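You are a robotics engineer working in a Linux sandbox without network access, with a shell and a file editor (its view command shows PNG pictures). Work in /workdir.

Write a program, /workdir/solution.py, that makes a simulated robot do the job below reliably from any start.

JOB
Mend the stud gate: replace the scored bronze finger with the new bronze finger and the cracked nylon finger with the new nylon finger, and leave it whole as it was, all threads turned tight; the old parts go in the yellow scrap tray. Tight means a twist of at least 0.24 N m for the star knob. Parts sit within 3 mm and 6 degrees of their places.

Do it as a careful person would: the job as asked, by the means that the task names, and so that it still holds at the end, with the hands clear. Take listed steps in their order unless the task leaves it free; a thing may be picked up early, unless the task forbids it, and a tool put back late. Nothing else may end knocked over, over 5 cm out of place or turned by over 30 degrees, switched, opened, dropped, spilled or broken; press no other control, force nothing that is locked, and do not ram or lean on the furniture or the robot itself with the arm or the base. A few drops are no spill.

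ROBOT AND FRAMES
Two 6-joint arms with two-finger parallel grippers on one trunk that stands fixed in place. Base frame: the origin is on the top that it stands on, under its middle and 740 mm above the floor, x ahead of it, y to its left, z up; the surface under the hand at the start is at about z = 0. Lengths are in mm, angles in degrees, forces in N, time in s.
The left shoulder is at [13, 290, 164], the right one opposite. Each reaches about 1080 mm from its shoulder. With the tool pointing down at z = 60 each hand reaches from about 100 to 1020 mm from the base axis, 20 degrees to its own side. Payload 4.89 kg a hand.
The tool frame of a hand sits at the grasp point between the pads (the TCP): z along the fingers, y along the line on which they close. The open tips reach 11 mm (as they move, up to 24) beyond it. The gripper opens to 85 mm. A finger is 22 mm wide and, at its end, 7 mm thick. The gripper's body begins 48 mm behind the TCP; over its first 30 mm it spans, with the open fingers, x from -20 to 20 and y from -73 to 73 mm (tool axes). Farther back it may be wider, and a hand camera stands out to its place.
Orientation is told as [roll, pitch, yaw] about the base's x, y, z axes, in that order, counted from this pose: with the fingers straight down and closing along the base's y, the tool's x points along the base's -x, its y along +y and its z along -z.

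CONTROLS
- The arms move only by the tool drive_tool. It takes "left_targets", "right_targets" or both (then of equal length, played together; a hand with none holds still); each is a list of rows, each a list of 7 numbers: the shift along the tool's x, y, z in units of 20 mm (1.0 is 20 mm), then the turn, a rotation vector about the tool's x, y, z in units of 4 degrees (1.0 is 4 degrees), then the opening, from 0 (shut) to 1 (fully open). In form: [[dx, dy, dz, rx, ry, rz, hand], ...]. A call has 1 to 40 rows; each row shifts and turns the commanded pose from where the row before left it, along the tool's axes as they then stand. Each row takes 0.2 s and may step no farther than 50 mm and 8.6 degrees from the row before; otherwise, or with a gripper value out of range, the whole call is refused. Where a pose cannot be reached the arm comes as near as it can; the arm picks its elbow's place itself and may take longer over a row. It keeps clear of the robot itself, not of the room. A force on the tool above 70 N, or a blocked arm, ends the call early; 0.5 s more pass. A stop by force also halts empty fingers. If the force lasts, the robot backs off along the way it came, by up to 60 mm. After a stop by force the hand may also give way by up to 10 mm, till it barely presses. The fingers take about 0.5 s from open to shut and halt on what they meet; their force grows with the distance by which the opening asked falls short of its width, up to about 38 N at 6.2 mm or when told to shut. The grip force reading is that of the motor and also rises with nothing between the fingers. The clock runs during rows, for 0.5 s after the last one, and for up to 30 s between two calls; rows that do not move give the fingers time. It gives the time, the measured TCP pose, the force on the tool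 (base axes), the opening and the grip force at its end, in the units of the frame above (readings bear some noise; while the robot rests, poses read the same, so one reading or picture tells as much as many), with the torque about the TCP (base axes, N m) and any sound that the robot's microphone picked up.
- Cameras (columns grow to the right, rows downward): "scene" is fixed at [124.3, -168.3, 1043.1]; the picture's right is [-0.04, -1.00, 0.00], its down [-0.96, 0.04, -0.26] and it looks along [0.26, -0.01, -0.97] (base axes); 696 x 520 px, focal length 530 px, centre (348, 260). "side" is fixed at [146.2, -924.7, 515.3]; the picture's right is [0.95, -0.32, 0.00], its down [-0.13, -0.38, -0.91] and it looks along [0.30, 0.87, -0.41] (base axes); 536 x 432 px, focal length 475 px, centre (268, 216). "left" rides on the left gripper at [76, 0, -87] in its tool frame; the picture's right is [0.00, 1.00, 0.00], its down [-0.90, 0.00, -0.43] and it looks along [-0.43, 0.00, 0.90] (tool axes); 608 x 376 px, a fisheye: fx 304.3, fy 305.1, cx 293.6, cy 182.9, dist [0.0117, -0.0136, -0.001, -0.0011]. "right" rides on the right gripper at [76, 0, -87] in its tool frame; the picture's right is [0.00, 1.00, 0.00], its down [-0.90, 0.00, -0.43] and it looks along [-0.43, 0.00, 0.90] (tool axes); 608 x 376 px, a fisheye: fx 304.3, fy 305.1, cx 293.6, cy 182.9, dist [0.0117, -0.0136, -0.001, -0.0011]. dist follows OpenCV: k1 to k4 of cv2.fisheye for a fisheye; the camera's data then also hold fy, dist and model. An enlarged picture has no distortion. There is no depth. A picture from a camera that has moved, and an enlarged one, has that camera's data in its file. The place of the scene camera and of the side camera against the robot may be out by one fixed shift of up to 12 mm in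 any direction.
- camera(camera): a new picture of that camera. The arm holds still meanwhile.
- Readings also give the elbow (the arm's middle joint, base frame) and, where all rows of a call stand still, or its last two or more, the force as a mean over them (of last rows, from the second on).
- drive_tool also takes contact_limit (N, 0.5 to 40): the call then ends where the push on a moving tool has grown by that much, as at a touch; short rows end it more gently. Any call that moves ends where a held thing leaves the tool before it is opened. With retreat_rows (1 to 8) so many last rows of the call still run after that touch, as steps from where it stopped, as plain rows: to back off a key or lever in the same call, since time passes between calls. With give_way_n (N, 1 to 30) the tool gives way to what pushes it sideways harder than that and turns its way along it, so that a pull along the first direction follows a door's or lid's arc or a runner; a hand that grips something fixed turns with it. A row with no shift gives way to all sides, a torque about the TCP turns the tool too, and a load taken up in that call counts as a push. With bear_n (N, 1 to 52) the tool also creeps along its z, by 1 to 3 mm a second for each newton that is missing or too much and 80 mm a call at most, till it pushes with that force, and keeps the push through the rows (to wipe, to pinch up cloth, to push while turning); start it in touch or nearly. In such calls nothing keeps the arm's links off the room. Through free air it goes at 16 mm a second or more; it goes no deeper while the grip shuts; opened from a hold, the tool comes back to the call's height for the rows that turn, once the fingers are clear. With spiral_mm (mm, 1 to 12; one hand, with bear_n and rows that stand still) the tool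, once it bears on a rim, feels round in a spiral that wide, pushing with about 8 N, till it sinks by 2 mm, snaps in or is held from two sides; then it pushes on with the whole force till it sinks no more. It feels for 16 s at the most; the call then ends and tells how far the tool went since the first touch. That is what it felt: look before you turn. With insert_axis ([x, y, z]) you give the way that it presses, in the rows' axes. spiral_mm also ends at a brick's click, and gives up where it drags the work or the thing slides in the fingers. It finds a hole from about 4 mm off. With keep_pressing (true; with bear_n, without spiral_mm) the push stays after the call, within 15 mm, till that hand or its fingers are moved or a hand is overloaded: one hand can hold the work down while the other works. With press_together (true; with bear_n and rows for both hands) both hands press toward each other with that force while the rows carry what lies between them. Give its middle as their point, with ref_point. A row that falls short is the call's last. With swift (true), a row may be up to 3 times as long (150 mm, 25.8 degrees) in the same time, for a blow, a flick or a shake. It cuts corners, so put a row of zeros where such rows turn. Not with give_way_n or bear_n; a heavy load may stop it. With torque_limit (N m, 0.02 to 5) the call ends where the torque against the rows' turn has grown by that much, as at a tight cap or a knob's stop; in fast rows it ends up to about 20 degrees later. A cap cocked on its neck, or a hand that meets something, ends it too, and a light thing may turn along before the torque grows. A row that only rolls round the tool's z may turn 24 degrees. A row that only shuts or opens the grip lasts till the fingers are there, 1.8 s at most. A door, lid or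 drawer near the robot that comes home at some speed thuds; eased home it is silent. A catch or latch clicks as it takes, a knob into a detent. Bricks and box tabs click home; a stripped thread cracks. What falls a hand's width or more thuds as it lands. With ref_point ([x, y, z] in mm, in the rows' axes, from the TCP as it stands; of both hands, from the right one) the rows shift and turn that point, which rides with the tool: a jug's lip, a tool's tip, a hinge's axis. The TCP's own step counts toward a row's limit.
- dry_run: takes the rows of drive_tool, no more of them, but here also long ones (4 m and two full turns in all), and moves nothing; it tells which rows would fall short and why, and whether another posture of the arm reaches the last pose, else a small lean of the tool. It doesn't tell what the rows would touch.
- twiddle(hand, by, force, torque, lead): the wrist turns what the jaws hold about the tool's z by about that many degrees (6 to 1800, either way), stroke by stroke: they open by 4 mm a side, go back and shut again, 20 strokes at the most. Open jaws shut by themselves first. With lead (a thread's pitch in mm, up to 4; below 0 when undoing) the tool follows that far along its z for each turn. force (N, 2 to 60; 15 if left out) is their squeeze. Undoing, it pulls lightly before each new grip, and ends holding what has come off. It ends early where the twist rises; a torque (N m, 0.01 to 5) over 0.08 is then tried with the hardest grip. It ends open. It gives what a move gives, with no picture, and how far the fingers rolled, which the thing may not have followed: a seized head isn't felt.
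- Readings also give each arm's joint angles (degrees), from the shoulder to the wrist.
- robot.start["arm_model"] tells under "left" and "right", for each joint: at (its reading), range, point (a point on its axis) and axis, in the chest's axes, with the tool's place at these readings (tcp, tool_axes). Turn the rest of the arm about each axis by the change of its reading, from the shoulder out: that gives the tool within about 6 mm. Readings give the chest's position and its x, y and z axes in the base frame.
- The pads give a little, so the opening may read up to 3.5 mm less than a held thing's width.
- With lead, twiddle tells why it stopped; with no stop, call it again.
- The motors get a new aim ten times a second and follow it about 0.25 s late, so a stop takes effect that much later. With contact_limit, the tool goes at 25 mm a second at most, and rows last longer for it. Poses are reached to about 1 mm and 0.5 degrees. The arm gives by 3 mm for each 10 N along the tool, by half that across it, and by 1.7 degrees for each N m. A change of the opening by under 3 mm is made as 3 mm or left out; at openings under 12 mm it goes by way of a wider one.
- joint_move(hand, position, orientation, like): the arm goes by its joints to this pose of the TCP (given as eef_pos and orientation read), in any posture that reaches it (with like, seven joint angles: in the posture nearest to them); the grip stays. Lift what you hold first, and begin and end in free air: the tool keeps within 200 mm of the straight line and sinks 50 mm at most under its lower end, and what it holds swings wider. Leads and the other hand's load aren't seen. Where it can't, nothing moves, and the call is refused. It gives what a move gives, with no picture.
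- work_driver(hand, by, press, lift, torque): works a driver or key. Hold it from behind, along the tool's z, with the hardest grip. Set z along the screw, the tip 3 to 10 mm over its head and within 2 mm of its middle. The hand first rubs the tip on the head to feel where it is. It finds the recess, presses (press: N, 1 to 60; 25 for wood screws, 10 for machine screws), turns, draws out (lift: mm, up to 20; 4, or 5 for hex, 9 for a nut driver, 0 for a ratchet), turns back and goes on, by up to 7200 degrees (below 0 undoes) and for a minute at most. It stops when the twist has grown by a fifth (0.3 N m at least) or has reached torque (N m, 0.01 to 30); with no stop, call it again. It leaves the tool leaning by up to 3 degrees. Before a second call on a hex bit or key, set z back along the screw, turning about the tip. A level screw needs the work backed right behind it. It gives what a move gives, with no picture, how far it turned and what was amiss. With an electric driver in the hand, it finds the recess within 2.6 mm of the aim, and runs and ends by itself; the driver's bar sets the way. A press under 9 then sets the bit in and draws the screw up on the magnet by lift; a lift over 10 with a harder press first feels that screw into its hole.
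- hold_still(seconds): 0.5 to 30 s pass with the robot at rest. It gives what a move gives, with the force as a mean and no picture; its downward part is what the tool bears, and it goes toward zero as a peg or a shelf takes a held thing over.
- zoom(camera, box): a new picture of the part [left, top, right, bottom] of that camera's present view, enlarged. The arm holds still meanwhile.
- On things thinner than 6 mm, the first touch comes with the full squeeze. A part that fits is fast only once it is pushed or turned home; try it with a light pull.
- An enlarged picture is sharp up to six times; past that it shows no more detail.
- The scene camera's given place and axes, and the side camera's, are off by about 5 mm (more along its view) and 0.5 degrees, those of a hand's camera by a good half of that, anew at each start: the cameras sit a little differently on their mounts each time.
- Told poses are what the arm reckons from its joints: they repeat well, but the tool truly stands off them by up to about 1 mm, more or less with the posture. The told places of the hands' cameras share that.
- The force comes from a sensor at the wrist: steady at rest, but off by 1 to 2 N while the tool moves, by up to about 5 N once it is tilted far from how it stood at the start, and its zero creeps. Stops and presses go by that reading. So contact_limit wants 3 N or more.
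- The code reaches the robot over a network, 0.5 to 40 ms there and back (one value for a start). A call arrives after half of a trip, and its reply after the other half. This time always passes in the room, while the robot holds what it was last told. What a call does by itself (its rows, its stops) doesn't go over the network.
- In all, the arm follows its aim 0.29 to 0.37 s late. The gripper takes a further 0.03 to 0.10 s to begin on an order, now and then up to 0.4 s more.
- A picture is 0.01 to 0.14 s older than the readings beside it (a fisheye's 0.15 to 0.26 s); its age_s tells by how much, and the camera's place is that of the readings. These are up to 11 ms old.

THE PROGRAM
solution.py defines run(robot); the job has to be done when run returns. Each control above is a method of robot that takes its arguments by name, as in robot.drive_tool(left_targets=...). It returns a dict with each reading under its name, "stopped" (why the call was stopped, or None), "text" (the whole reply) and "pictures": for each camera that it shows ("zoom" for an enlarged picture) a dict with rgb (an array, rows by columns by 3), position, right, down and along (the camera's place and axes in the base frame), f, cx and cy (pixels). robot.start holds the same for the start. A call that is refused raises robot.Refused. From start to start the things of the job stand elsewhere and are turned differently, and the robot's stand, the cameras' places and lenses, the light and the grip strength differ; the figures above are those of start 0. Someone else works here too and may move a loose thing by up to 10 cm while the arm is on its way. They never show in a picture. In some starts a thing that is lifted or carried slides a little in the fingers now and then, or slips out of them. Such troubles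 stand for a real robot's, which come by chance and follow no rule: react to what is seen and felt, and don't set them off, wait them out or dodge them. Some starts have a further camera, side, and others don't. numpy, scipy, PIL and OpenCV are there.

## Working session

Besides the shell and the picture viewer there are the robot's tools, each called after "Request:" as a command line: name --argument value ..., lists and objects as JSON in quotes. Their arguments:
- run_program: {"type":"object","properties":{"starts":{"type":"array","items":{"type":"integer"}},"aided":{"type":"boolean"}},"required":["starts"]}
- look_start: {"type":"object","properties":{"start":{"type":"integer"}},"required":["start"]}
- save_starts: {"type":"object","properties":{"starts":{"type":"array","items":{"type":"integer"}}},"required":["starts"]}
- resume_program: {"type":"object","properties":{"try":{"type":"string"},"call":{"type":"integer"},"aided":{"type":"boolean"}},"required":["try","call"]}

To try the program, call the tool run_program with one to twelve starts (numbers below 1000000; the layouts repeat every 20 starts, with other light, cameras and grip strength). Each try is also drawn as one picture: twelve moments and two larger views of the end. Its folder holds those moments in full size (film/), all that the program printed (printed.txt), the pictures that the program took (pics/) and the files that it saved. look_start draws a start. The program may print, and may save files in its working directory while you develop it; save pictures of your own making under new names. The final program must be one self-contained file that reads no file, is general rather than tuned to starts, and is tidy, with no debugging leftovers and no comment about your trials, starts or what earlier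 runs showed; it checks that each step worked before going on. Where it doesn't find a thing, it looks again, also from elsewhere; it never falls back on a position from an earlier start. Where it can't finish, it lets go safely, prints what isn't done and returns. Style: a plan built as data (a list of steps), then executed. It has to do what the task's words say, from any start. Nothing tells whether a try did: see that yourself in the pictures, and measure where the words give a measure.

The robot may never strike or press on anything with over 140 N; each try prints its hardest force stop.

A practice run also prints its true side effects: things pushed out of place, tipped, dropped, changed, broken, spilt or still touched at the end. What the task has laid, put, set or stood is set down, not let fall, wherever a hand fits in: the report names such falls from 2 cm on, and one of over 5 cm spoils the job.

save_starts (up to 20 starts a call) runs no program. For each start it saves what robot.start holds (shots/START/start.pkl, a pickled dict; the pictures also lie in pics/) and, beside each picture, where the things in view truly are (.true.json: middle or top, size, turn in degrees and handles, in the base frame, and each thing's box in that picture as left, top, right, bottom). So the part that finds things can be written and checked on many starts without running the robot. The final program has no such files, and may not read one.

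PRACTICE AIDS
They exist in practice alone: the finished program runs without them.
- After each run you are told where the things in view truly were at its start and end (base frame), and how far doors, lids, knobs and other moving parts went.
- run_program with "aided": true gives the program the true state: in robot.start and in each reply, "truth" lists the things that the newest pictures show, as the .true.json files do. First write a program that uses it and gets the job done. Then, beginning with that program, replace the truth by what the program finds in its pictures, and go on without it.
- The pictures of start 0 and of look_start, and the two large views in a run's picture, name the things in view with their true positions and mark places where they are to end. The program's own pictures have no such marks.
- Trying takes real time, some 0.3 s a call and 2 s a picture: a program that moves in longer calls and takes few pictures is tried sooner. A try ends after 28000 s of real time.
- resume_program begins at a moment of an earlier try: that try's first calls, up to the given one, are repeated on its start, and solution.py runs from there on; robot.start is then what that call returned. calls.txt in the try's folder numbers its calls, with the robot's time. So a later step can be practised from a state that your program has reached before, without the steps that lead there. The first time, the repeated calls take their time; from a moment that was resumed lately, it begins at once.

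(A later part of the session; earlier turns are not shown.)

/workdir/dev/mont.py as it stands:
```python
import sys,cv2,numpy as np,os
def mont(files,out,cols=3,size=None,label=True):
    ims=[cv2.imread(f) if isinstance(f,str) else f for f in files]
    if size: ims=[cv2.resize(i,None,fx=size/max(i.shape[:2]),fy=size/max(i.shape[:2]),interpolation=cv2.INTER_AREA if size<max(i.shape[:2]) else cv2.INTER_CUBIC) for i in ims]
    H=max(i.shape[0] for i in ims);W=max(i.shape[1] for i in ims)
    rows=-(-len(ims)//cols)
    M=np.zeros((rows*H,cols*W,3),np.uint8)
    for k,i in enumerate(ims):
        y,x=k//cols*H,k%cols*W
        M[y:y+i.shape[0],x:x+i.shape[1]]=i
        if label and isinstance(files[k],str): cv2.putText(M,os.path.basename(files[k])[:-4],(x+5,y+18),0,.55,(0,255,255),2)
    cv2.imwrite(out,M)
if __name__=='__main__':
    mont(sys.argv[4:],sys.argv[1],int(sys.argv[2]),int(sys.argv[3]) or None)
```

Request:
run_program --starts '[0]' --aided true

```text
start 0: the program ran to its end; ended at 55 s after 51 calls; force stops 0; side effects: none; picture: runs/005_start0/film.png
truly, at the start (base frame, mm): new bronze finger middle [286.0, 42.0, 10.0], turned -103.0 degrees; new nylon finger middle [421.0, 129.0, 10.0], turned 147.0 degrees; gate cover middle [330.0, -80.0, 48.0], turned -90.0 degrees; star knob middle [330.0, -80.0, 72.0], turned -90.0 degrees; scored bronze finger middle [320.0, -54.0, 40.0], turned -90.0 degrees; cracked nylon finger middle [320.0, -106.0, 40.0], turned -90.0 degrees; gate scrap top [345.0, -285.0, 4.0], turned -90.0 degrees; stud gate leaflet middle [639.0, -188.0, 133.0], turned -82.0 degrees; orange valve middle [385.0, -485.0, 24.0], turned -89.0 degrees; tape measure middle [470.0, 343.0, 33.0], turned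 -85.0 degrees; red valve middle [385.0, -543.0, 24.0], turned -87.0 degrees; yellow valve middle [385.0, -601.0, 24.0], turned -85.0 degrees; yellow scrap tray middle [345.0, -285.0, 15.0], turned -90.0 degrees; valve island leaflet middle [584.0, -830.0, 133.0], turned -90.0 degrees
truly, at the end (base frame, mm): new bronze finger middle [286.0, 42.0, 10.0], turned -103.0 degrees; new nylon finger middle [421.0, 129.0, 10.0], turned 147.0 degrees; gate cover middle [330.0, -80.0, 48.0], turned -90.0 degrees; star knob middle [330.0, -80.0, 72.0], turned -90.0 degrees; scored bronze finger middle [320.0, -54.0, 40.0], turned -90.0 degrees; cracked nylon finger middle [320.0, -106.0, 40.0], turned -90.0 degrees; gate scrap top [345.0, -285.0, 4.0], turned -90.0 degrees; yellow scrap tray middle [345.0, -285.0, 15.0], turned -90.0 degrees; stud gate leaflet middle [639.0, -188.0, 133.0], turned -82.0 degrees; torch middle [130.0, 183.0, 22.0], turned -100.0 degrees; orange valve middle [385.0, -485.0, 24.0], turned -89.0 degrees; red valve middle [385.0, -543.0, 24.0], turned -87.0 degrees; yellow valve middle [385.0, -601.0, 24.0], turned -85.0 degrees; white valve middle [263.0, -485.0, 24.0], turned -95.0 degrees; valve island leaflet middle [584.0, -830.0, 133.0], turned -90.0 degrees
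-0.3  0.   0. ] 1 0 err [ 0.7  0.1 -0.6] [0.0, 0.0, 0.0] [0.0, -0.5, -0.6]
[-0.3  0.   0. ] 1 0 err [ 0.2 -0.1 -0.5] [0.0, 0.0, 0.0] [0.2, -0.3, -0.4]
[-0.3  0.   0. ] 1 0 err [ 0.6 -0.1 -0.5] [0.0, 0.0, 0.0] [0.3, -0.6, -0.4]
[0.  0.3 0. ] 1 0 err [ 0.6 -0.4 -0.5] [0.0, 0.0, 0.0] [0.1, -0.5, -0.5]
[0.  0.3 0. ] 1 0 err [ 0.6 -0.7 -0.5] [0.0, 0.0, 0.0] [0.5, -0.3, -0.5]
[0.  0.3 0. ] 1 0 err [ 0.4  0.  -0.7] [0.0, 0.0, 0.0] [-0.2, -0.5, -0.6]
[0.  0.3 0. ] 1 0 err [ 0.4 -0.2 -0.7] [0.0, 0.0, 0.0] [0.0, -0.5, -0.6]
[ 0.  -0.3  0. ] 1 0 err [ 0.4  0.1 -0.7] [0.0, 0.0, 0.0] [0.1, -0.5, -0.5]
[ 0.  -0.3  0. ] 1 0 err [ 0.4  0.4 -0.7] [0.0, 0.0, 0.0] [0.2, -0.4, -0.6]
[ 0.  -0.3  0. ] 1 0 err [ 0.5 -0.4 -0.7] [0.0, 0.0, 0.0] [-0.2, -0.2, -0.8]
[ 0.  -0.3  0. ] 1 0 err [ 0.5 -0.1 -0.6] [0.0, 0.0, 0.0] [-0.1, -0.2, -0.5]
[0.  0.  0.3] 1 0 err [0.6 0.  0.1] [0.0, 0.0, 0.0] [-0.1, -0.1, -0.9]
[0.  0.  0.3] 1 0 err [ 0.6  0.  -0.1] [0.0, 0.0, 0.0] [-0.1, 0.1, -0.8]
[0.  0.  0.3] 1 0 err [ 0.6  0.  -0.4] [0.0, 0.0, 0.0] [-0.1, 0.1, -0.8]
[0.  0.  0.3] 1 0 err [ 0.6  0.  -0.7] [0.0, 0.0, 0.0] [-0.1, 0.0, -0.9]
[ 0.   0.  -0.3] 1 0 err [ 0.6  0.  -0.4] [0.0, 0.0, 0.0] [-0.2, 0.1, -0.8]
[ 0.   0.  -0.3] 1 0 err [ 0.6  0.  -0.1] [0.0, 0.0, 0.0] [-0.2, 0.1, -0.8]
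[ 0.   0.  -0.3] 1 0 err [0.6 0.  0.2] [0.0, 0.0, 0.0] [-0.1, 0.2, -0.7]
[ 0.   0.  -0.3] 1 0 err [ 0.6  0.  -0.7] [0.0, 0.0, 0.0] [-0.2, -0.1, -0.7]
[60. 50. 30.] 2 2 err [ 0.1 -0.3  0.1] [0.0, 0.0, 0.0] [0.2, 0.4, -1.0]
[-60. -50. -30.] 2 2 err [ 0.4  0.3 -0.4] [0.0, 0.0, 0.0] [0.2, -0.4, -0.6]
[60. 50. 30.] 2 2 err [-0.4 -0.3 -0.5] [0.0, 0.0, 0.0] [-0.5, -0.4, -0.3]
[-60. -50. -30.] 2 2 err [ 0.3  0.2 -0.7] [0.0, 0.0, 0.0] [0.9, 0.4, -0.6]
[60. 50. 30.] 2 2 err [ 0.4 -0.3 -0.7] [0.0, 0.0, 0.0] [0.3, -0.1, -0.6]
[-60. -50. -30.] 2 2 err [ 0.   0.  -0.6] [0.0, 0.0, 0.0] [0.1, 0.6, -0.3]
[60. 50. 30.] 2 2 err [ 0.1 -0.4  0. ] [0.0, 0.0, 0.0] [0.4, -0.7, -0.9]
[-60. -50. -30.] 2 2 err [ 0.5 -0.4 -0.4] [0.0, 0.0, 0.0] [-0.4, 0.7, -1.2]
[60. 50. 30.] 2 2 err [ 0.  -0.4 -0.2] [0.0, 0.0, 0.0] [0.1, 0.5, -0.9]
[-60. -50. -30.] 2 2 err [ 0.3 -0.4 -0.1] [0.0, 0.0, 0.0] [-0.3, 0.3, -0.5]
[60. 50. 30.] 2 2 err [ 0.5  0.1 -0.5] [0.0, 0.0, 0.0] [-0.1, -0.1, -0.9]
[-60. -50. -30.] 2 2 err [ 0.2  0.3 -0.2] [0.0, 0.0, 0.0] [1.1, 0.4, -0.6]
every row is in reach
left hand would fall short: row 1 (row 1: joint 3 at its end (1 is at the shoulder); short by 72.0 mm and 0.0 degrees; no clear posture reaches the last pose from here)
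```

```bash
cd /workdir && cat runs/005_start0/printed.txt | cut -c1-300
```

```text
go [450.  80. 320.] 1.5 [450.0, 79.6, 319.8] [0.0, -0.2, 0.0] F [-0.1, 0.0, -0.6] T [0.01, -0.02, 0.01] op 85.2 0.0 None []
go [330. -80. 160.] 3.6 [329.5, -79.6, 160.7] [0.1, -0.1, 0.0] F [0.4, -0.5, -0.6] T [0.07, 0.06, 0.01] op 85.2 0.0 None []
[40.  0.  0.] 1 0 err [ 0.4  0.1 -0.4] [0.0, 0.0, 0.0] [-0.2, 0.3, -0.7]
[0. 0. 0.] 1 0 err [ 0.4  0.  -0.5] [0.0, 0.0, 0.0] [-0.3, 0.2, -0.6]
[0. 0. 0.] 1 0 err [ 0.4  0.1 -0.4] [0.0, 0.0, 0.0] [-0.2, 0.3, -0.5]
[-40.   0.   0.] 1 0 err [ 0.7 -0.3 -0.2] [-0.1, -0.2, 0.0] [-0.4, 0.7, -1.2]
[0. 0. 0.] 1 0 err [ 0.6 -0.3 -0.3] [0.0, 0.0, 0.0] [-0.4, 0.6, -1.3]
[ 0. 40.  0.] 4 0 err [ 0.  -0.4 -0.5] [-0.1, 0.0, 0.0] [-0.4, 0.6, -0.2]
[0. 0. 0.] 1 0 err [-0.1 -0.5 -0.6] [0.0, 0.0, 0.0] [-0.4, 0.5, -0.2]
[  0. -40.   0.] 4 0 err [ 0.6 -0.1  0. ] [0.0, 0.0, 0.0] [-0.3, -0.1, -1.1]
[  0.   0. -30.] 6 0 err [ 0.4  0.  -0.2] [0.0, 0.0, 0.0] [-0.2, 0.3, -0.3]
[0. 0. 0.] 1 0 err [ 0.4  0.  -0.6] [0.0, 0.0, 0.0] [-0.1, 0.4, -0.2]
[ 0.  0. 30.] 6 0 err [ 0.5  0.  -0.4] [-0.1, -0.1, 0.0] [0.0, -0.3, -0.7]
[0.3 0.  0. ] 1 0 err [ 0.2  0.  -0.6] [0.0, 0.0, 0.0] [-0.3, -0.4, -0.6]
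[0.3 0.  0. ] 1 0 err [-0.1  0.  -0.6] [0.0, 0.0, 0.0] [-0.1, -0.3, -0.6]
[0.3 0.  0. ] 1 0 err [ 0.3  0.1 -0.6] [0.0, 0.0, 0.0] [0.0, -0.5, -0.7]
[0.3 0.  0. ] 1 0 err [ 0.1  0.1 -0.6] [0.0, 0.0, 0.0] [-0.1, -0.3, -0.7]
[-0.3  0.   0. ] 1 0 err [ 0.4  0.1 -0.6] [0.0, 0.0, 0.0] [-0.1, -0.6, -0.7]
[-0.3  0.   0. ] 1 0 err [ 0.7  0.1 -0.6] [0.0, 0.0, 0.0] [0.0, -0.5, -0.6]
[-0.3  0.   0. ] 1 0 err [ 0.2 -0.1 -0.5] [0.0, 0.0, 0.0] [0.2, -0.3, -0.4]
[-0.3  0.   0. ] 1 0 err [ 0.6 -0.1 -0.5] [0.0, 0.0, 0.0] [0.3, -0.6, -0.4]
[0.  0.3 0. ] 1 0 err [ 0.6 -0.4 -0.5] [0.0, 0.0, 0.0] [0.1, -0.5, -0.5]
[0.  0.3 0. ] 1 0 err [ 0.6 -0.7 -0.5] [0.0, 0.0, 0.0] [0.5, -0.3, -0.5]
[0.  0.3 0. ] 1 0 err [ 0.4  0.  -0.7] [0.0, 0.0, 0.0] [-0.2, -0.5, -0.6]
[0.  0.3 0. ] 1 0 err [ 0.4 -0.2 -0.7] [0.0, 0.0, 0.0] [0.0, -0.5, -0.6]
[ 0.  -0.3  0. ] 1 0 err [ 0.4  0.1 -0.7] [0.0, 0.0, 0.0] [0.1, -0.5, -0.5]
[ 0.  -0.3  0. ] 1 0 err [ 0.4  0.4 -0.7] [0.0, 0.0, 0.0] [0.2, -0.4, -0.6]
[ 0.  -0.3  0. ] 1 0 err [ 0.5 -0.4 -0.7] [0.0, 0.0, 0.0] [-0.2, -0.2, -0.8]
[ 0.  -0.3  0. ] 1 0 err [ 0.5 -0.1 -0.6] [0.0, 0.0, 0.0] [-0.1, -0.2, -0.5]
[0.  0.  0.3] 1 0 err [0.6 0.  0.1] [0.0, 0.0, 0.0] [-0.1, -0.1, -0.9]
[0.  0.  0.3] 1 0 err [ 0.6  0.  -0.1] [0.0, 0.0, 0.0] [-0.1, 0.1, -0.8]
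[0.  0.  0.3] 1 0 err [ 0.6  0.  -0.4] [0.0, 0.0, 0.0] [-0.1, 0.1, -0.8]
[0.  0.  0.3] 1 0 err [ 0.6  0.  -0.7] [0.0, 0.0, 0.0] [-0.1, 0.0, -0.9]
[ 0.   0.  -0.3] 1 0 err [ 0.6  0.  -0.4] [0.0, 0.0, 0.0] [-0.2, 0.1, -0.8]
[ 0.   0.  -0.3] 1 0 err [ 0.6  0.  -0.1] [0.0, 0.0, 0.0] [-0.2, 0.1, -0.8]
[ 0.   0.  -0.3] 1 0 err [0.6 0.  0.2] [0.0, 0.0, 0.0] [-0.1, 0.2, -0.7]
[ 0.   0.  -0.3] 1 0 err [ 0.6  0.  -0.7] [0.0, 0.0, 0.0] [-0.2, -0.1, -0.7]
[60. 50. 30.] 2 2 err [ 0.1 -0.3  0.1] [0.0, 0.0, 0.0] [0.2, 0.4, -1.0]
[-60. -50. -30.] 2 2 err [ 0.4  0.3 -0.4] [0.0, 0.0, 0.0] [0.2, -0.4, -0.6]
[60. 50. 30.] 2 2 err [-0.4 -0.3 -0.5] [0.0, 0.0, 0.0] [-0.5, -0.4, -0.3]
[-60. -50. -30.] 2 2 err [ 0.3  0.2 -0.7] [0.0, 0.0, 0.0] [0.9, 0.4, -0.6]
[60. 50. 30.] 2 2 err [ 0.4 -0.3 -0.7] [0.0, 0.0, 0.0] [0.3, -0.1, -0.6]
[-60. -50. -30.] 2 2 err [ 0.   0.  -0.6] [0.0, 0.0, 0.0] [0.1, 0.6, -0.3]
[60. 50. 30.] 2 2 err [ 0.1 -0.4  0. ] [0.0, 0.0, 0.0] [0.4, -0.7, -0.9]
[-60. -50. -30.] 2 2 err [ 0.5 -0.4 -0.4] [0.0, 0.0, 0.0] [-0.4, 0.7, -1.2]
[60. 50. 30.] 2 2 err [ 0.  -0.4 -0.2] [0.0, 0.0, 0.0] [0.1, 0.5, -0.9]
[-60. -50. -30.] 2 2 err [ 0.3 -0.4 -0.1] [0.0, 0.0, 0.0] [-0.3, 0.3, -0.5]
[60. 50. 30.] 2 2 err [ 0.5  0.1 -0.5] [0.0, 0.0, 0.0] [-0.1, -0.1, -0.9]
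[-60. -50. -30.] 2 2 err [ 0.2  0.3 -0.2] [0.0, 0.0, 0.0] [1.1, 0.4, -0.6]
every row is in reach
left hand would fall short: row 1 (row 1: joint 3 at its end (1 is at the shoulder); short by 72.0 mm and 0.0 degrees; no clear posture reaches the last pose from here)
```

```bash
cd /workdir && cat > dev/lib1.py <<'EOF'
import numpy as np, cv2, pickle
from scipy.spatial.transform import Rotation as Rot
R0=np.diag([-1.,1.,-1.])
def ori2R(o): return Rot.from_euler('xyz',o,degrees=True).as_matrix()@R0
def Rof(yaw=0,pitch=0,roll=0): return ori2R([roll,pitch,yaw])
def dirv(a): return np.array([np.cos(np.radians(a)),np.sin(np.radians(a)),0])
class Arm:
    def __init__(s,robot,hand,last=None):
        s.r=robot; s.h=hand; s.last=last or robot.start; s.grip=min(85,s.last[hand+'_opening']); s.sync()
    def sync(s): s.ap,s.aR=s.p,s.R
    @property
    def p(s): return np.array(s.last[s.h+'_eef_pos'])
    @property
    def R(s): return ori2R(s.last[s.h+'_orientation'])
    @property
    def yaw(s):
        j=s.last[s.h+'_joint angles']; y=j[6]-j[0] if s.h=='left' else j[0]-j[6]
        o=s.last[s.h+'_orientation'][2]; return o+360*round((y-o)/360)
    def go(s,p=None,yaw=None,grip=None,step=40,still=0,quiet=False,**kw):
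        p=s.ap if p is None else np.array(p,float)
        y0=s.yaw; yaw=round(y0,1) if yaw is None else yaw
        if grip is not None: s.grip=grip
        n=int(max(1,np.ceil(np.linalg.norm(p-s.ap)/step),np.ceil(abs(yaw-y0)/8)))
        rows=[];pc,Rc=s.ap,s.aR
        for i in range(1,n+1):
            pn=s.ap+(p-s.ap)*i/n; Rn=Rof(y0+(yaw-y0)*i/n)
            rows.append([float(v) for v in [*(Rc.T@(pn-pc)/20),*(np.degrees(Rot.from_matrix(Rc.T@Rn).as_rotvec())/4),s.grip/85]]); pc,Rc=pn,Rn
        rows+=[[0,0,0,0,0,0,s.grip/85]]*still
        for i in range(0,len(rows),40):
            s.last=s.r.drive_tool(**{s.h+'_targets':rows[i:i+40]},**kw)
            if s.last['stopped']: break
        if s.last['stopped'] or 'bear_n' in kw: s.sync()
        else: s.ap,s.aR=pc+(s.p-pc)*(0 if kw else .3),Rc
        if not quiet: s.show('go',p)
        return s.last
    def show(s,tag,p=''):
        l=s.last;h=s.h
        print(tag,np.round(p,1) if len(p) else '',l['time_s'],l[h+'_eef_pos'],l[h+'_orientation'],'F',l[h+'_ft_force'],'T',l[h+'_torque'],'op',l[h+'_opening'],l[h+'_finger_force'],(l['stopped'] or '')[:60],[t for t in l['text'].split('\n') if not t.startswith(('left','right','chest','time_s','stopped in'))])
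def tr(r,key):
    print('  TRUTH',[(t['name'],t['centre'],t['yaw'],t['tilt'],t['foot_top_z']) for t in r['truth'] if key in t['name'] and 'centre' in t])
def truth(r,name):
    return [t for t in r['truth'] if t['name']==name][0]
EOF
cat dev/lib1.py > solution.py; cat >> solution.py <<'EOF'
def run(robot):
    a=Arm(robot,'left',robot.hold_still(seconds=0.5))
    side=lambda: robot.zoom(camera='side',box=[170,200,280,310])
    for y,ty,name in ((-54,-255,'scored'),(-106,-300,'cracked')):
        a.go([312,y,120],0,32); a.go([312,y,75]); a.go([312,y,64],contact_limit=8,step=5)
        a.go(grip=0,still=2); side(); robot.camera(camera='left')
        a.go([312,y,90],step=5); a.go([312,y,110],still=3); r=side(); tr(r,name); robot.camera(camera='left')
        a.go([337,ty,110]); a.go([337,ty,50]); a.go([337,ty,25],contact_limit=5,step=4); a.go(grip=32); a.go([337,ty,120]); r=robot.camera(camera='scene'); tr(r,name)
    for yaw in (0,90,-90,-180):
        a.go([330,-80,100],yaw,85); r=robot.zoom(camera='left',box=[160,30,430,290])
    a.go([400,100,250],0)
    robot.zoom(camera='scene',box=[240,245,356,350]);robot.zoom(camera='side',box=[170,215,280,305])
    r=robot.camera(camera='scene')
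    for y,name,flip in ((-54,'new bronze finger',0),(-106,'new nylon finger',-180)):
        t=truth(r,name); yaw=t['yaw']+90; c=np.array(t['centre'])-dirv(yaw)*8.5
        yaw=(yaw+flip+200)%360-200
        a.go([c[0],c[1],120],yaw,40); robot.camera(camera='left'); a.go([c[0],c[1],34]); a.go(grip=0,still=2); robot.camera(camera='left')
        a.go([c[0],c[1],110],still=3); robot.camera(camera='left')
        a.go([312,y,110],flip); a.go([312,y,85],still=2); robot.camera(camera='left'); robot.zoom(camera='left',box=[220,60,370,300]); side()
        a.go([312,y,58],contact_limit=10,step=3); rr=side(); tr(rr,name)
        a.go(grip=30); a.go([312,y,120]); rr=side(); tr(rr,name)
    a.go([330,-80,100],-90,85); r=robot.zoom(camera='left',box=[160,30,430,290])
EOF
```

```text
(no output)
```

Request:
resume_program --try "runs/004_start0" --call 54 --aided true

```text
start 0: the program ran to its end; ended at 329 s after 81 calls; force stops 0; side effects: none; picture: runs/006_start0/film.png
truly, at the start (base frame, mm): new bronze finger middle [286.0, 42.0, 10.0], turned -103.0 degrees; new nylon finger middle [421.0, 129.0, 10.0], turned 147.0 degrees; gate cover middle [330.0, -80.0, 48.0], turned -90.0 degrees; star knob middle [330.0, -80.0, 72.0], turned -90.0 degrees; scored bronze finger middle [320.0, -54.0, 40.0], turned -90.0 degrees; cracked nylon finger middle [320.0, -106.0, 40.0], turned -90.0 degrees; gate scrap top [345.0, -285.0, 4.0], turned -90.0 degrees; stud gate leaflet middle [639.0, -188.0, 133.0], turned -82.0 degrees; orange valve middle [385.0, -485.0, 24.0], turned -89.0 degrees; tape measure middle [470.0, 343.0, 33.0], turned -85.0 degrees; red valve middle [385.0, -543.0, 24.0], turned -87.0 degrees; yellow valve middle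 [385.0, -601.0, 24.0], turned -85.0 degrees; yellow scrap tray middle [345.0, -285.0, 15.0], turned -90.0 degrees; valve island leaflet middle [584.0, -830.0, 133.0], turned -90.0 degrees
truly, at the end (base frame, mm): new bronze finger middle [321.0, -54.0, 40.0], turned -90.0 degrees; new nylon finger middle [397.0, 135.0, 8.0], turned 77.0 degrees; gate cover middle [169.0, -119.0, 10.0], turned -90.0 degrees; star knob middle [200.0, 0.0, 13.0], turned -88.0 degrees; scored bronze finger middle [346.0, -255.0, 14.0], turned -90.0 degrees; cracked nylon finger middle [346.0, -300.0, 14.0], turned -90.0 degrees; gate scrap top [345.0, -285.0, 4.0], turned -90.0 degrees; yellow scrap tray middle [345.0, -285.0, 15.0], turned -90.0 degrees; stud gate leaflet middle [639.0, -188.0, 133.0], turned -82.0 degrees; torch middle [130.0, 183.0, 22.0], turned -100.0 degrees; orange valve middle [385.0, -485.0, 24.0], turned -89.0 degrees; red valve middle [385.0, -543.0, 24.0], turned -87.0 degrees; yellow valve middle [385.0, -601.0, 24.0], turned -85.0 degrees; white valve middle [263.0, -485.0, 24.0], turned -95.0 degrees; valve island leaflet middle [584.0, -830.0, 133.0], turned -90.0 degrees
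, -0.2, -12.9] F [-0.2, 1.4, 0.9] T [-0.03, 0.27, -0.02] op 16.1 37.5  []
go [277.7  43.9 110. ] 298.4 [277.7, 43.8, 110.1] [-0.1, -0.1, -12.9] F [0.0, 0.0, -4.4] T [0.0, 0.0, -0.01] op 16.1 37.7  []
go [312. -54. 110.] 299.7 [311.8, -54.1, 109.6] [-0.1, 0.1, 0.0] F [0.1, 0.6, -4.0] T [-0.1, 0.02, 0.02] op 16.1 37.9  []
go [312. -54.  85.] 300.9 [311.9, -54.2, 84.8] [0.1, -0.2, 0.0] F [-0.3, 0.5, -3.1] T [-0.07, -0.03, 0.02] op 16.1 37.7  []
go [312. -54.  58.] 303.5 [312.4, -54.3, 65.9] [0.0, -0.4, 0.1] F [1.1, -0.5, -2.5] T [0.09, 0.03, 0.02] op 16.1 37.8 stopped in row 9 (left hand): the force on the tool changed  []
  TRUTH [('new bronze finger', [321.0, -54.0, 40.0], -90.0, 0, [30.0, 51.0])]
go [312.4 -54.3  65.9] 305.1 [312.5, -54.3, 65.9] [0.0, 0.1, 0.1] F [0.9, 0.1, -1.6] T [-0.01, 0.1, 0.02] op 30.5 0.1  []
go [312. -54. 120.] 306.1 [312.3, -54.2, 119.8] [0.0, 0.1, 0.1] F [-0.4, 0.5, -1.6] T [-0.06, -0.06, 0.0] op 30.5 0.1  []
  TRUTH [('new bronze finger', [321.0, -54.0, 40.0], -90.0, 0, [30.0, 50.0])]
go [425.6 136.1 120. ] 308.4 [425.5, 135.9, 118.9] [0.4, 0.3, 57.0] F [0.8, -0.4, -1.4] T [0.05, 0.09, 0.02] op 40.3 0.0  []
go [425.6 136.1  34. ] 309.7 [425.7, 136.3, 33.2] [0.5, 0.2, 56.9] F [-0.1, 0.2, -1.7] T [-0.03, -0.03, 0.01] op 40.3 0.1  []
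go [425.7 136.2  33.8] 311.0 [425.8, 136.2, 33.3] [0.4, 0.2, 56.9] F [0.4, 0.1, -0.6] T [0.01, 0.03, 0.01] op 16.1 38.5  []
go [425.6 136.1 110. ] 312.1 [426.1, 136.3, 109.4] [0.4, 0.2, 56.9] F [0.3, 0.4, -0.6] T [-0.05, 0.04, 0.01] op 0.0 26.6 stopped in row 4 (left hand): the held thing left the tool;  []
go [ 312. -106.  110.] 318.8 [310.9, -105.7, 108.8] [0.0, -0.1, -180.0] F [0.5, 0.6, -2.4] T [-0.09, 0.06, 0.01] op 0.0 26.4  []
go [ 312. -106.   85.] 320.1 [311.2, -105.9, 84.3] [0.1, 0.0, -180.0] F [0.5, 0.5, -1.0] T [-0.08, 0.05, 0.01] op 0.0 26.3  []
go [ 312. -106.   58.] 322.6 [311.6, -106.2, 57.4] [0.1, 0.0, -180.0] F [0.3, 1.0, -0.7] T [-0.12, 0.03, 0.02] op 0.0 26.2  []
  TRUTH [('new nylon finger', [397.0, 135.0, 8.0], 77.0, 90, [0.0, 16.0])]
go [ 312. -106.   58.] 324.4 [311.6, -106.5, 59.6] [0.2, 0.0, 180.0] F [-0.3, -0.4, 2.5] T [-0.02, -0.02, -0.01] op 28.8 0.1  []
go [ 312. -106.  120.] 326.1 [311.6, -105.9, 119.3] [0.1, 0.0, -180.0] F [0.2, 0.3, -1.2] T [-0.04, 0.0, 0.0] op 30.5 0.1  []
  TRUTH [('new nylon finger', [397.0, 135.0, 8.0], 77.0, 90, [0.0, 16.0])]
go [330. -80. 100.] 329.2 [330.1, -79.7, 100.2] [0.1, 0.1, -90.2] F [0.1, -0.2, -0.9] T [0.03, -0.02, 0.02] op 85.2 0.0  []
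```

```bash
cd /workdir; tail -3 runs/004_start0/calls.txt; cat runs/006_start0/printed.txt | cut -c1-220
```

```text
52 241.5 s drive_tool
53 241.5 s zoom
54 241.6 s zoom
go [312. -54. 120.] 243.9 [312.5, -53.7, 119.0] [0.2, -0.1, 0.1] F [0.3, 0.2, 0.1] T [-0.06, 0.04, 0.02] op 32.4 0.1  []
go [312. -54.  75.] 245.0 [311.6, -53.1, 74.9] [0.0, 0.0, 0.1] F [0.4, -0.1, -1.4] T [0.01, 0.03, 0.03] op 32.4 0.1  []
go [312. -54.  64.] 246.2 [311.6, -54.0, 63.8] [0.1, 0.0, 0.1] F [0.3, 0.5, -0.7] T [-0.06, 0.03, 0.01] op 32.4 0.1  []
go [312. -54.  64.] 247.7 [312.1, -54.0, 63.9] [0.0, -0.1, 0.1] F [1.3, 0.6, -0.6] T [-0.07, 0.12, 0.03] op 16.1 37.6  []
go [312. -54.  90.] 249.6 [311.7, -53.5, 88.9] [0.1, 0.0, 0.1] F [0.5, 0.2, -3.5] T [-0.03, 0.07, 0.01] op 16.1 38.2  []
go [312. -54. 110.] 251.1 [311.9, -53.7, 109.7] [0.0, 0.0, 0.1] F [0.5, 0.1, -3.6] T [-0.02, 0.09, -0.01] op 16.1 37.2  []
  TRUTH [('scored bronze finger', [321.0, -54.0, 86.0], -90.0, 0, [76.0, 96.0])]
go [ 337. -255.  110.] 253.0 [336.6, -255.0, 109.3] [0.0, 0.0, 0.0] F [1.1, 0.4, -3.3] T [-0.07, 0.18, 0.01] op 16.1 38.1  []
go [ 337. -255.   50.] 254.1 [337.4, -254.8, 50.0] [0.0, 0.0, 0.1] F [0.2, 0.7, -3.6] T [-0.1, 0.05, 0.02] op 16.1 37.8  []
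go [ 337. -255.   25.] 255.8 [337.6, -254.8, 37.6] [0.0, 0.0, 0.1] F [-0.5, 0.4, -3.2] T [-0.09, -0.13, 0.01] op 16.1 37.9 stopped in row 6 (left hand): the force on the tool changed  []
go [ 337.6 -254.8   37.6] 256.9 [337.6, -254.8, 37.6] [0.1, 0.0, 0.1] F [-0.5, 0.7, -1.4] T [-0.11, -0.1, 0.02] op 32.4 0.0  []
go [ 337. -255.  120.] 258.2 [336.4, -254.6, 120.0] [0.0, 0.0, 0.0] F [0.1, 0.3, -1.5] T [-0.04, -0.01, 0.01] op 32.4 0.0  []
  TRUTH [('scored bronze finger', [346.0, -255.0, 14.0], -90.0, 0, [4.0, 24.0])]
go [ 312. -106.  120.] 259.7 [311.5, -105.8, 120.2] [-0.1, 0.0, 0.1] F [0.4, 0.3, -1.4] T [-0.03, 0.02, 0.02] op 32.4 0.0  []
go [ 312. -106.   75.] 260.8 [311.6, -106.0, 75.5] [0.1, 0.0, 0.1] F [0.6, -0.2, 0.2] T [0.02, 0.08, 0.02] op 32.4 0.0  []
go [ 312. -106.   64.] 262.0 [312.1, -106.4, 64.6] [0.1, 0.0, 0.1] F [0.1, 0.5, -0.4] T [-0.05, 0.0, 0.03] op 32.4 0.2  []
go [ 312. -106.   64.] 263.5 [312.1, -106.4, 64.5] [0.1, 0.0, 0.1] F [0.2, 0.6, -0.6] T [-0.05, -0.02, 0.02] op 16.1 37.9  []
go [ 312. -106.   90.] 265.4 [312.0, -106.2, 90.3] [0.0, 0.0, 0.1] F [0.5, 0.4, -2.2] T [-0.06, 0.06, 0.01] op 16.1 37.8  []
go [ 312. -106.  110.] 266.9 [311.8, -106.1, 109.9] [0.1, 0.0, 0.1] F [0.4, 0.1, -0.9] T [-0.02, 0.05, 0.01] op 16.1 37.9  []
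  TRUTH [('cracked nylon finger', [320.0, -106.0, 86.0], -90.0, 0, [76.0, 96.0])]
go [ 337. -300.  110.] 268.6 [336.3, -300.1, 109.3] [0.1, 0.0, 0.0] F [0.5, 0.4, -1.5] T [-0.05, 0.07, 0.02] op 16.1 37.7  []
go [ 337. -300.   50.] 269.7 [337.7, -300.2, 50.2] [0.0, 0.0, 0.1] F [0.0, 0.4, -1.4] T [-0.07, -0.03, 0.01] op 16.1 37.7  []
go [ 337. -300.   25.] 271.3 [337.6, -300.4, 38.4] [0.1, 0.0, 0.1] F [0.4, -0.1, -0.6] T [-0.02, 0.0, 0.02] op 16.1 37.8 stopped in row 5 (left hand): the force on the tool changed  []
go [ 337.6 -300.4   38.4] 272.1 [337.6, -300.4, 38.3] [0.1, 0.0, 0.1] F [0.3, 0.1, -1.1] T [0.0, 0.02, 0.03] op 31.9 0.2  []
go [ 337. -300.  120.] 273.4 [336.6, -300.1, 120.0] [0.0, 0.0, 0.1] F [0.4, 0.4, -0.8] T [-0.05, 0.04, 0.02] op 31.9 0.0  []
  TRUTH [('cracked nylon finger', [346.0, -300.0, 14.0], -90.0, 0, [4.0, 24.0])]
go [330. -80. 100.] 275.3 [329.5, -79.2, 100.1] [-0.1, 0.0, 0.1] F [0.9, 0.5, -1.1] T [-0.07, 0.11, 0.01] op 85.2 0.1  []
go [330. -80. 100.] 278.4 [329.6, -79.3, 100.4] [0.1, 0.0, 90.0] F [0.0, 0.1, -1.7] T [-0.01, -0.02, 0.01] op 85.2 0.1  []
go [330. -80. 100.] 283.7 [329.6, -79.4, 100.0] [-0.1, 0.0, -90.2] F [0.9, 0.4, -1.2] T [-0.06, 0.09, 0.02] op 85.2 0.0  []
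go [330. -80. 100.] 286.8 [329.7, -79.5, 100.3] [-0.2, 0.0, -180.0] F [0.5, 0.2, -0.9] T [-0.04, 0.05, 0.0] op 85.2 0.0  []
go [400. 100. 250.] 292.1 [399.9, 100.3, 250.3] [0.1, -0.2, -0.1] F [0.1, 0.1, -1.3] T [0.0, -0.01, 0.02] op 85.2 0.1  []
go [277.7  43.9 120. ] 293.9 [278.0, 44.1, 119.5] [0.0, -0.2, -12.9] F [0.4, 0.4, -1.7] T [-0.05, 0.05, 0.02] op 39.6 0.1  []
go [277.7  43.9  34. ] 295.2 [277.6, 43.8, 34.1] [-0.1, -0.1, -12.9] F [0.6, 0.3, -0.9] T [-0.05, 0.07, 0.02] op 39.6 0.0  []
go [277.7  43.9  34. ] 296.7 [277.6, 43.8, 34.1] [-0.1, -0.2, -12.9] F [-0.2, 1.4, 0.9] T [-0.03, 0.27, -0.02] op 16.1 37.5  []
go [277.7  43.9 110. ] 298.4 [277.7, 43.8, 110.1] [-0.1, -0.1, -12.9] F [0.0, 0.0, -4.4] T [0.0, 0.0, -0.01] op 16.1 37.7  []
go [312. -54. 110.] 299.7 [311.8, -54.1, 109.6] [-0.1, 0.1, 0.0] F [0.1, 0.6, -4.0] T [-0.1, 0.02, 0.02] op 16.1 37.9  []
go [312. -54.  85.] 300.9 [311.9, -54.2, 84.8] [0.1, -0.2, 0.0] F [-0.3, 0.5, -3.1] T [-0.07, -0.03, 0.02] op 16.1 37.7  []
go [312. -54.  58.] 303.5 [312.4, -54.3, 65.9] [0.0, -0.4, 0.1] F [1.1, -0.5, -2.5] T [0.09, 0.03, 0.02] op 16.1 37.8 stopped in row 9 (left hand): the force on the tool changed  []
  TRUTH [('new bronze finger', [321.0, -54.0, 40.0], -90.0, 0, [30.0, 51.0])]
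go [312.4 -54.3  65.9] 305.1 [312.5, -54.3, 65.9] [0.0, 0.1, 0.1] F [0.9, 0.1, -1.6] T [-0.01, 0.1, 0.02] op 30.5 0.1  []
go [312. -54. 120.] 306.1 [312.3, -54.2, 119.8] [0.0, 0.1, 0.1] F [-0.4, 0.5, -1.6] T [-0.06, -0.06, 0.0] op 30.5 0.1  []
  TRUTH [('new bronze finger', [321.0, -54.0, 40.0], -90.0, 0, [30.0, 50.0])]
go [425.6 136.1 120. ] 308.4 [425.5, 135.9, 118.9] [0.4, 0.3, 57.0] F [0.8, -0.4, -1.4] T [0.05, 0.09, 0.02] op 40.3 0.0  []
go [425.6 136.1  34. ] 309.7 [425.7, 136.3, 33.2] [0.5, 0.2, 56.9] F [-0.1, 0.2, -1.7] T [-0.03, -0.03, 0.01] op 40.3 0.1  []
go [425.7 136.2  33.8] 311.0 [425.8, 136.2, 33.3] [0.4, 0.2, 56.9] F [0.4, 0.1, -0.6] T [0.01, 0.03, 0.01] op 16.1 38.5  []
go [425.6 136.1 110. ] 312.1 [426.1, 136.3, 109.4] [0.4, 0.2, 56.9] F [0.3, 0.4, -0.6] T [-0.05, 0.04, 0.01] op 0.0 26.6 stopped in row 4 (left hand): the held thing left the tool;  []
go [ 312. -106.  110.] 318.8 [310.9, -105.7, 108.8] [0.0, -0.1, -180.0] F [0.5, 0.6, -2.4] T [-0.09, 0.06, 0.01] op 0.0 26.4  []
go [ 312. -106.   85.] 320.1 [311.2, -105.9, 84.3] [0.1, 0.0, -180.0] F [0.5, 0.5, -1.0] T [-0.08, 0.05, 0.01] op 0.0 26.3  []
go [ 312. -106.   58.] 322.6 [311.6, -106.2, 57.4] [0.1, 0.0, -180.0] F [0.3, 1.0, -0.7] T [-0.12, 0.03, 0.02] op 0.0 26.2  []
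  TRUTH [('new nylon finger', [397.0, 135.0, 8.0], 77.0, 90, [0.0, 16.0])]
go [ 312. -106.   58.] 324.4 [311.6, -106.5, 59.6] [0.2, 0.0, 180.0] F [-0.3, -0.4, 2.5] T [-0.02, -0.02, -0.01] op 28.8 0.1  []
go [ 312. -106.  120.] 326.1 [311.6, -105.9, 119.3] [0.1, 0.0, -180.0] F [0.2, 0.3, -1.2] T [-0.04, 0.0, 0.0] op 30.5 0.1  []
  TRUTH [('new nylon finger', [397.0, 135.0, 8.0], 77.0, 90, [0.0, 16.0])]
go [330. -80. 100.] 329.2 [330.1, -79.7, 100.2] [0.1, 0.1, -90.2] F [0.1, -0.2, -0.9] T [0.03, -0.02, 0.02] op 85.2 0.0  []
```

```bash
cd /workdir && P=runs/006_start0/pics; ls $P/*.png | xargs -n1 basename | tr '\n' ' '; python3 dev/mont.py view/a.png 3 0 $(ls $P/*_zoom.png | sed -n '7,12p'); python3 dev/mont.py view/b.png 3 0 $(ls $P/*_left.png | tail -9)
```

```text
064_zoom.png 070_zoom.png 071_left.png 074_zoom.png 075_left.png 082_scene.png 087_zoom.png 088_left.png 091_zoom.png 092_left.png 099_scene.png 101_zoom.png 103_zoom.png 105_zoom.png 107_zoom.png 110_zoom.png 111_zoom.png 112_scene.png 114_left.png 117_left.png 119_left.png 122_left.png 123_zoom.png 124_zoom.png 126_zoom.png 129_zoom.png 132_left.png 135_left.png 137_left.png 140_left.png 141_zoom.png 142_zoom.png 144_zoom.png 148_zoom.png 150_zoom.png 
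```

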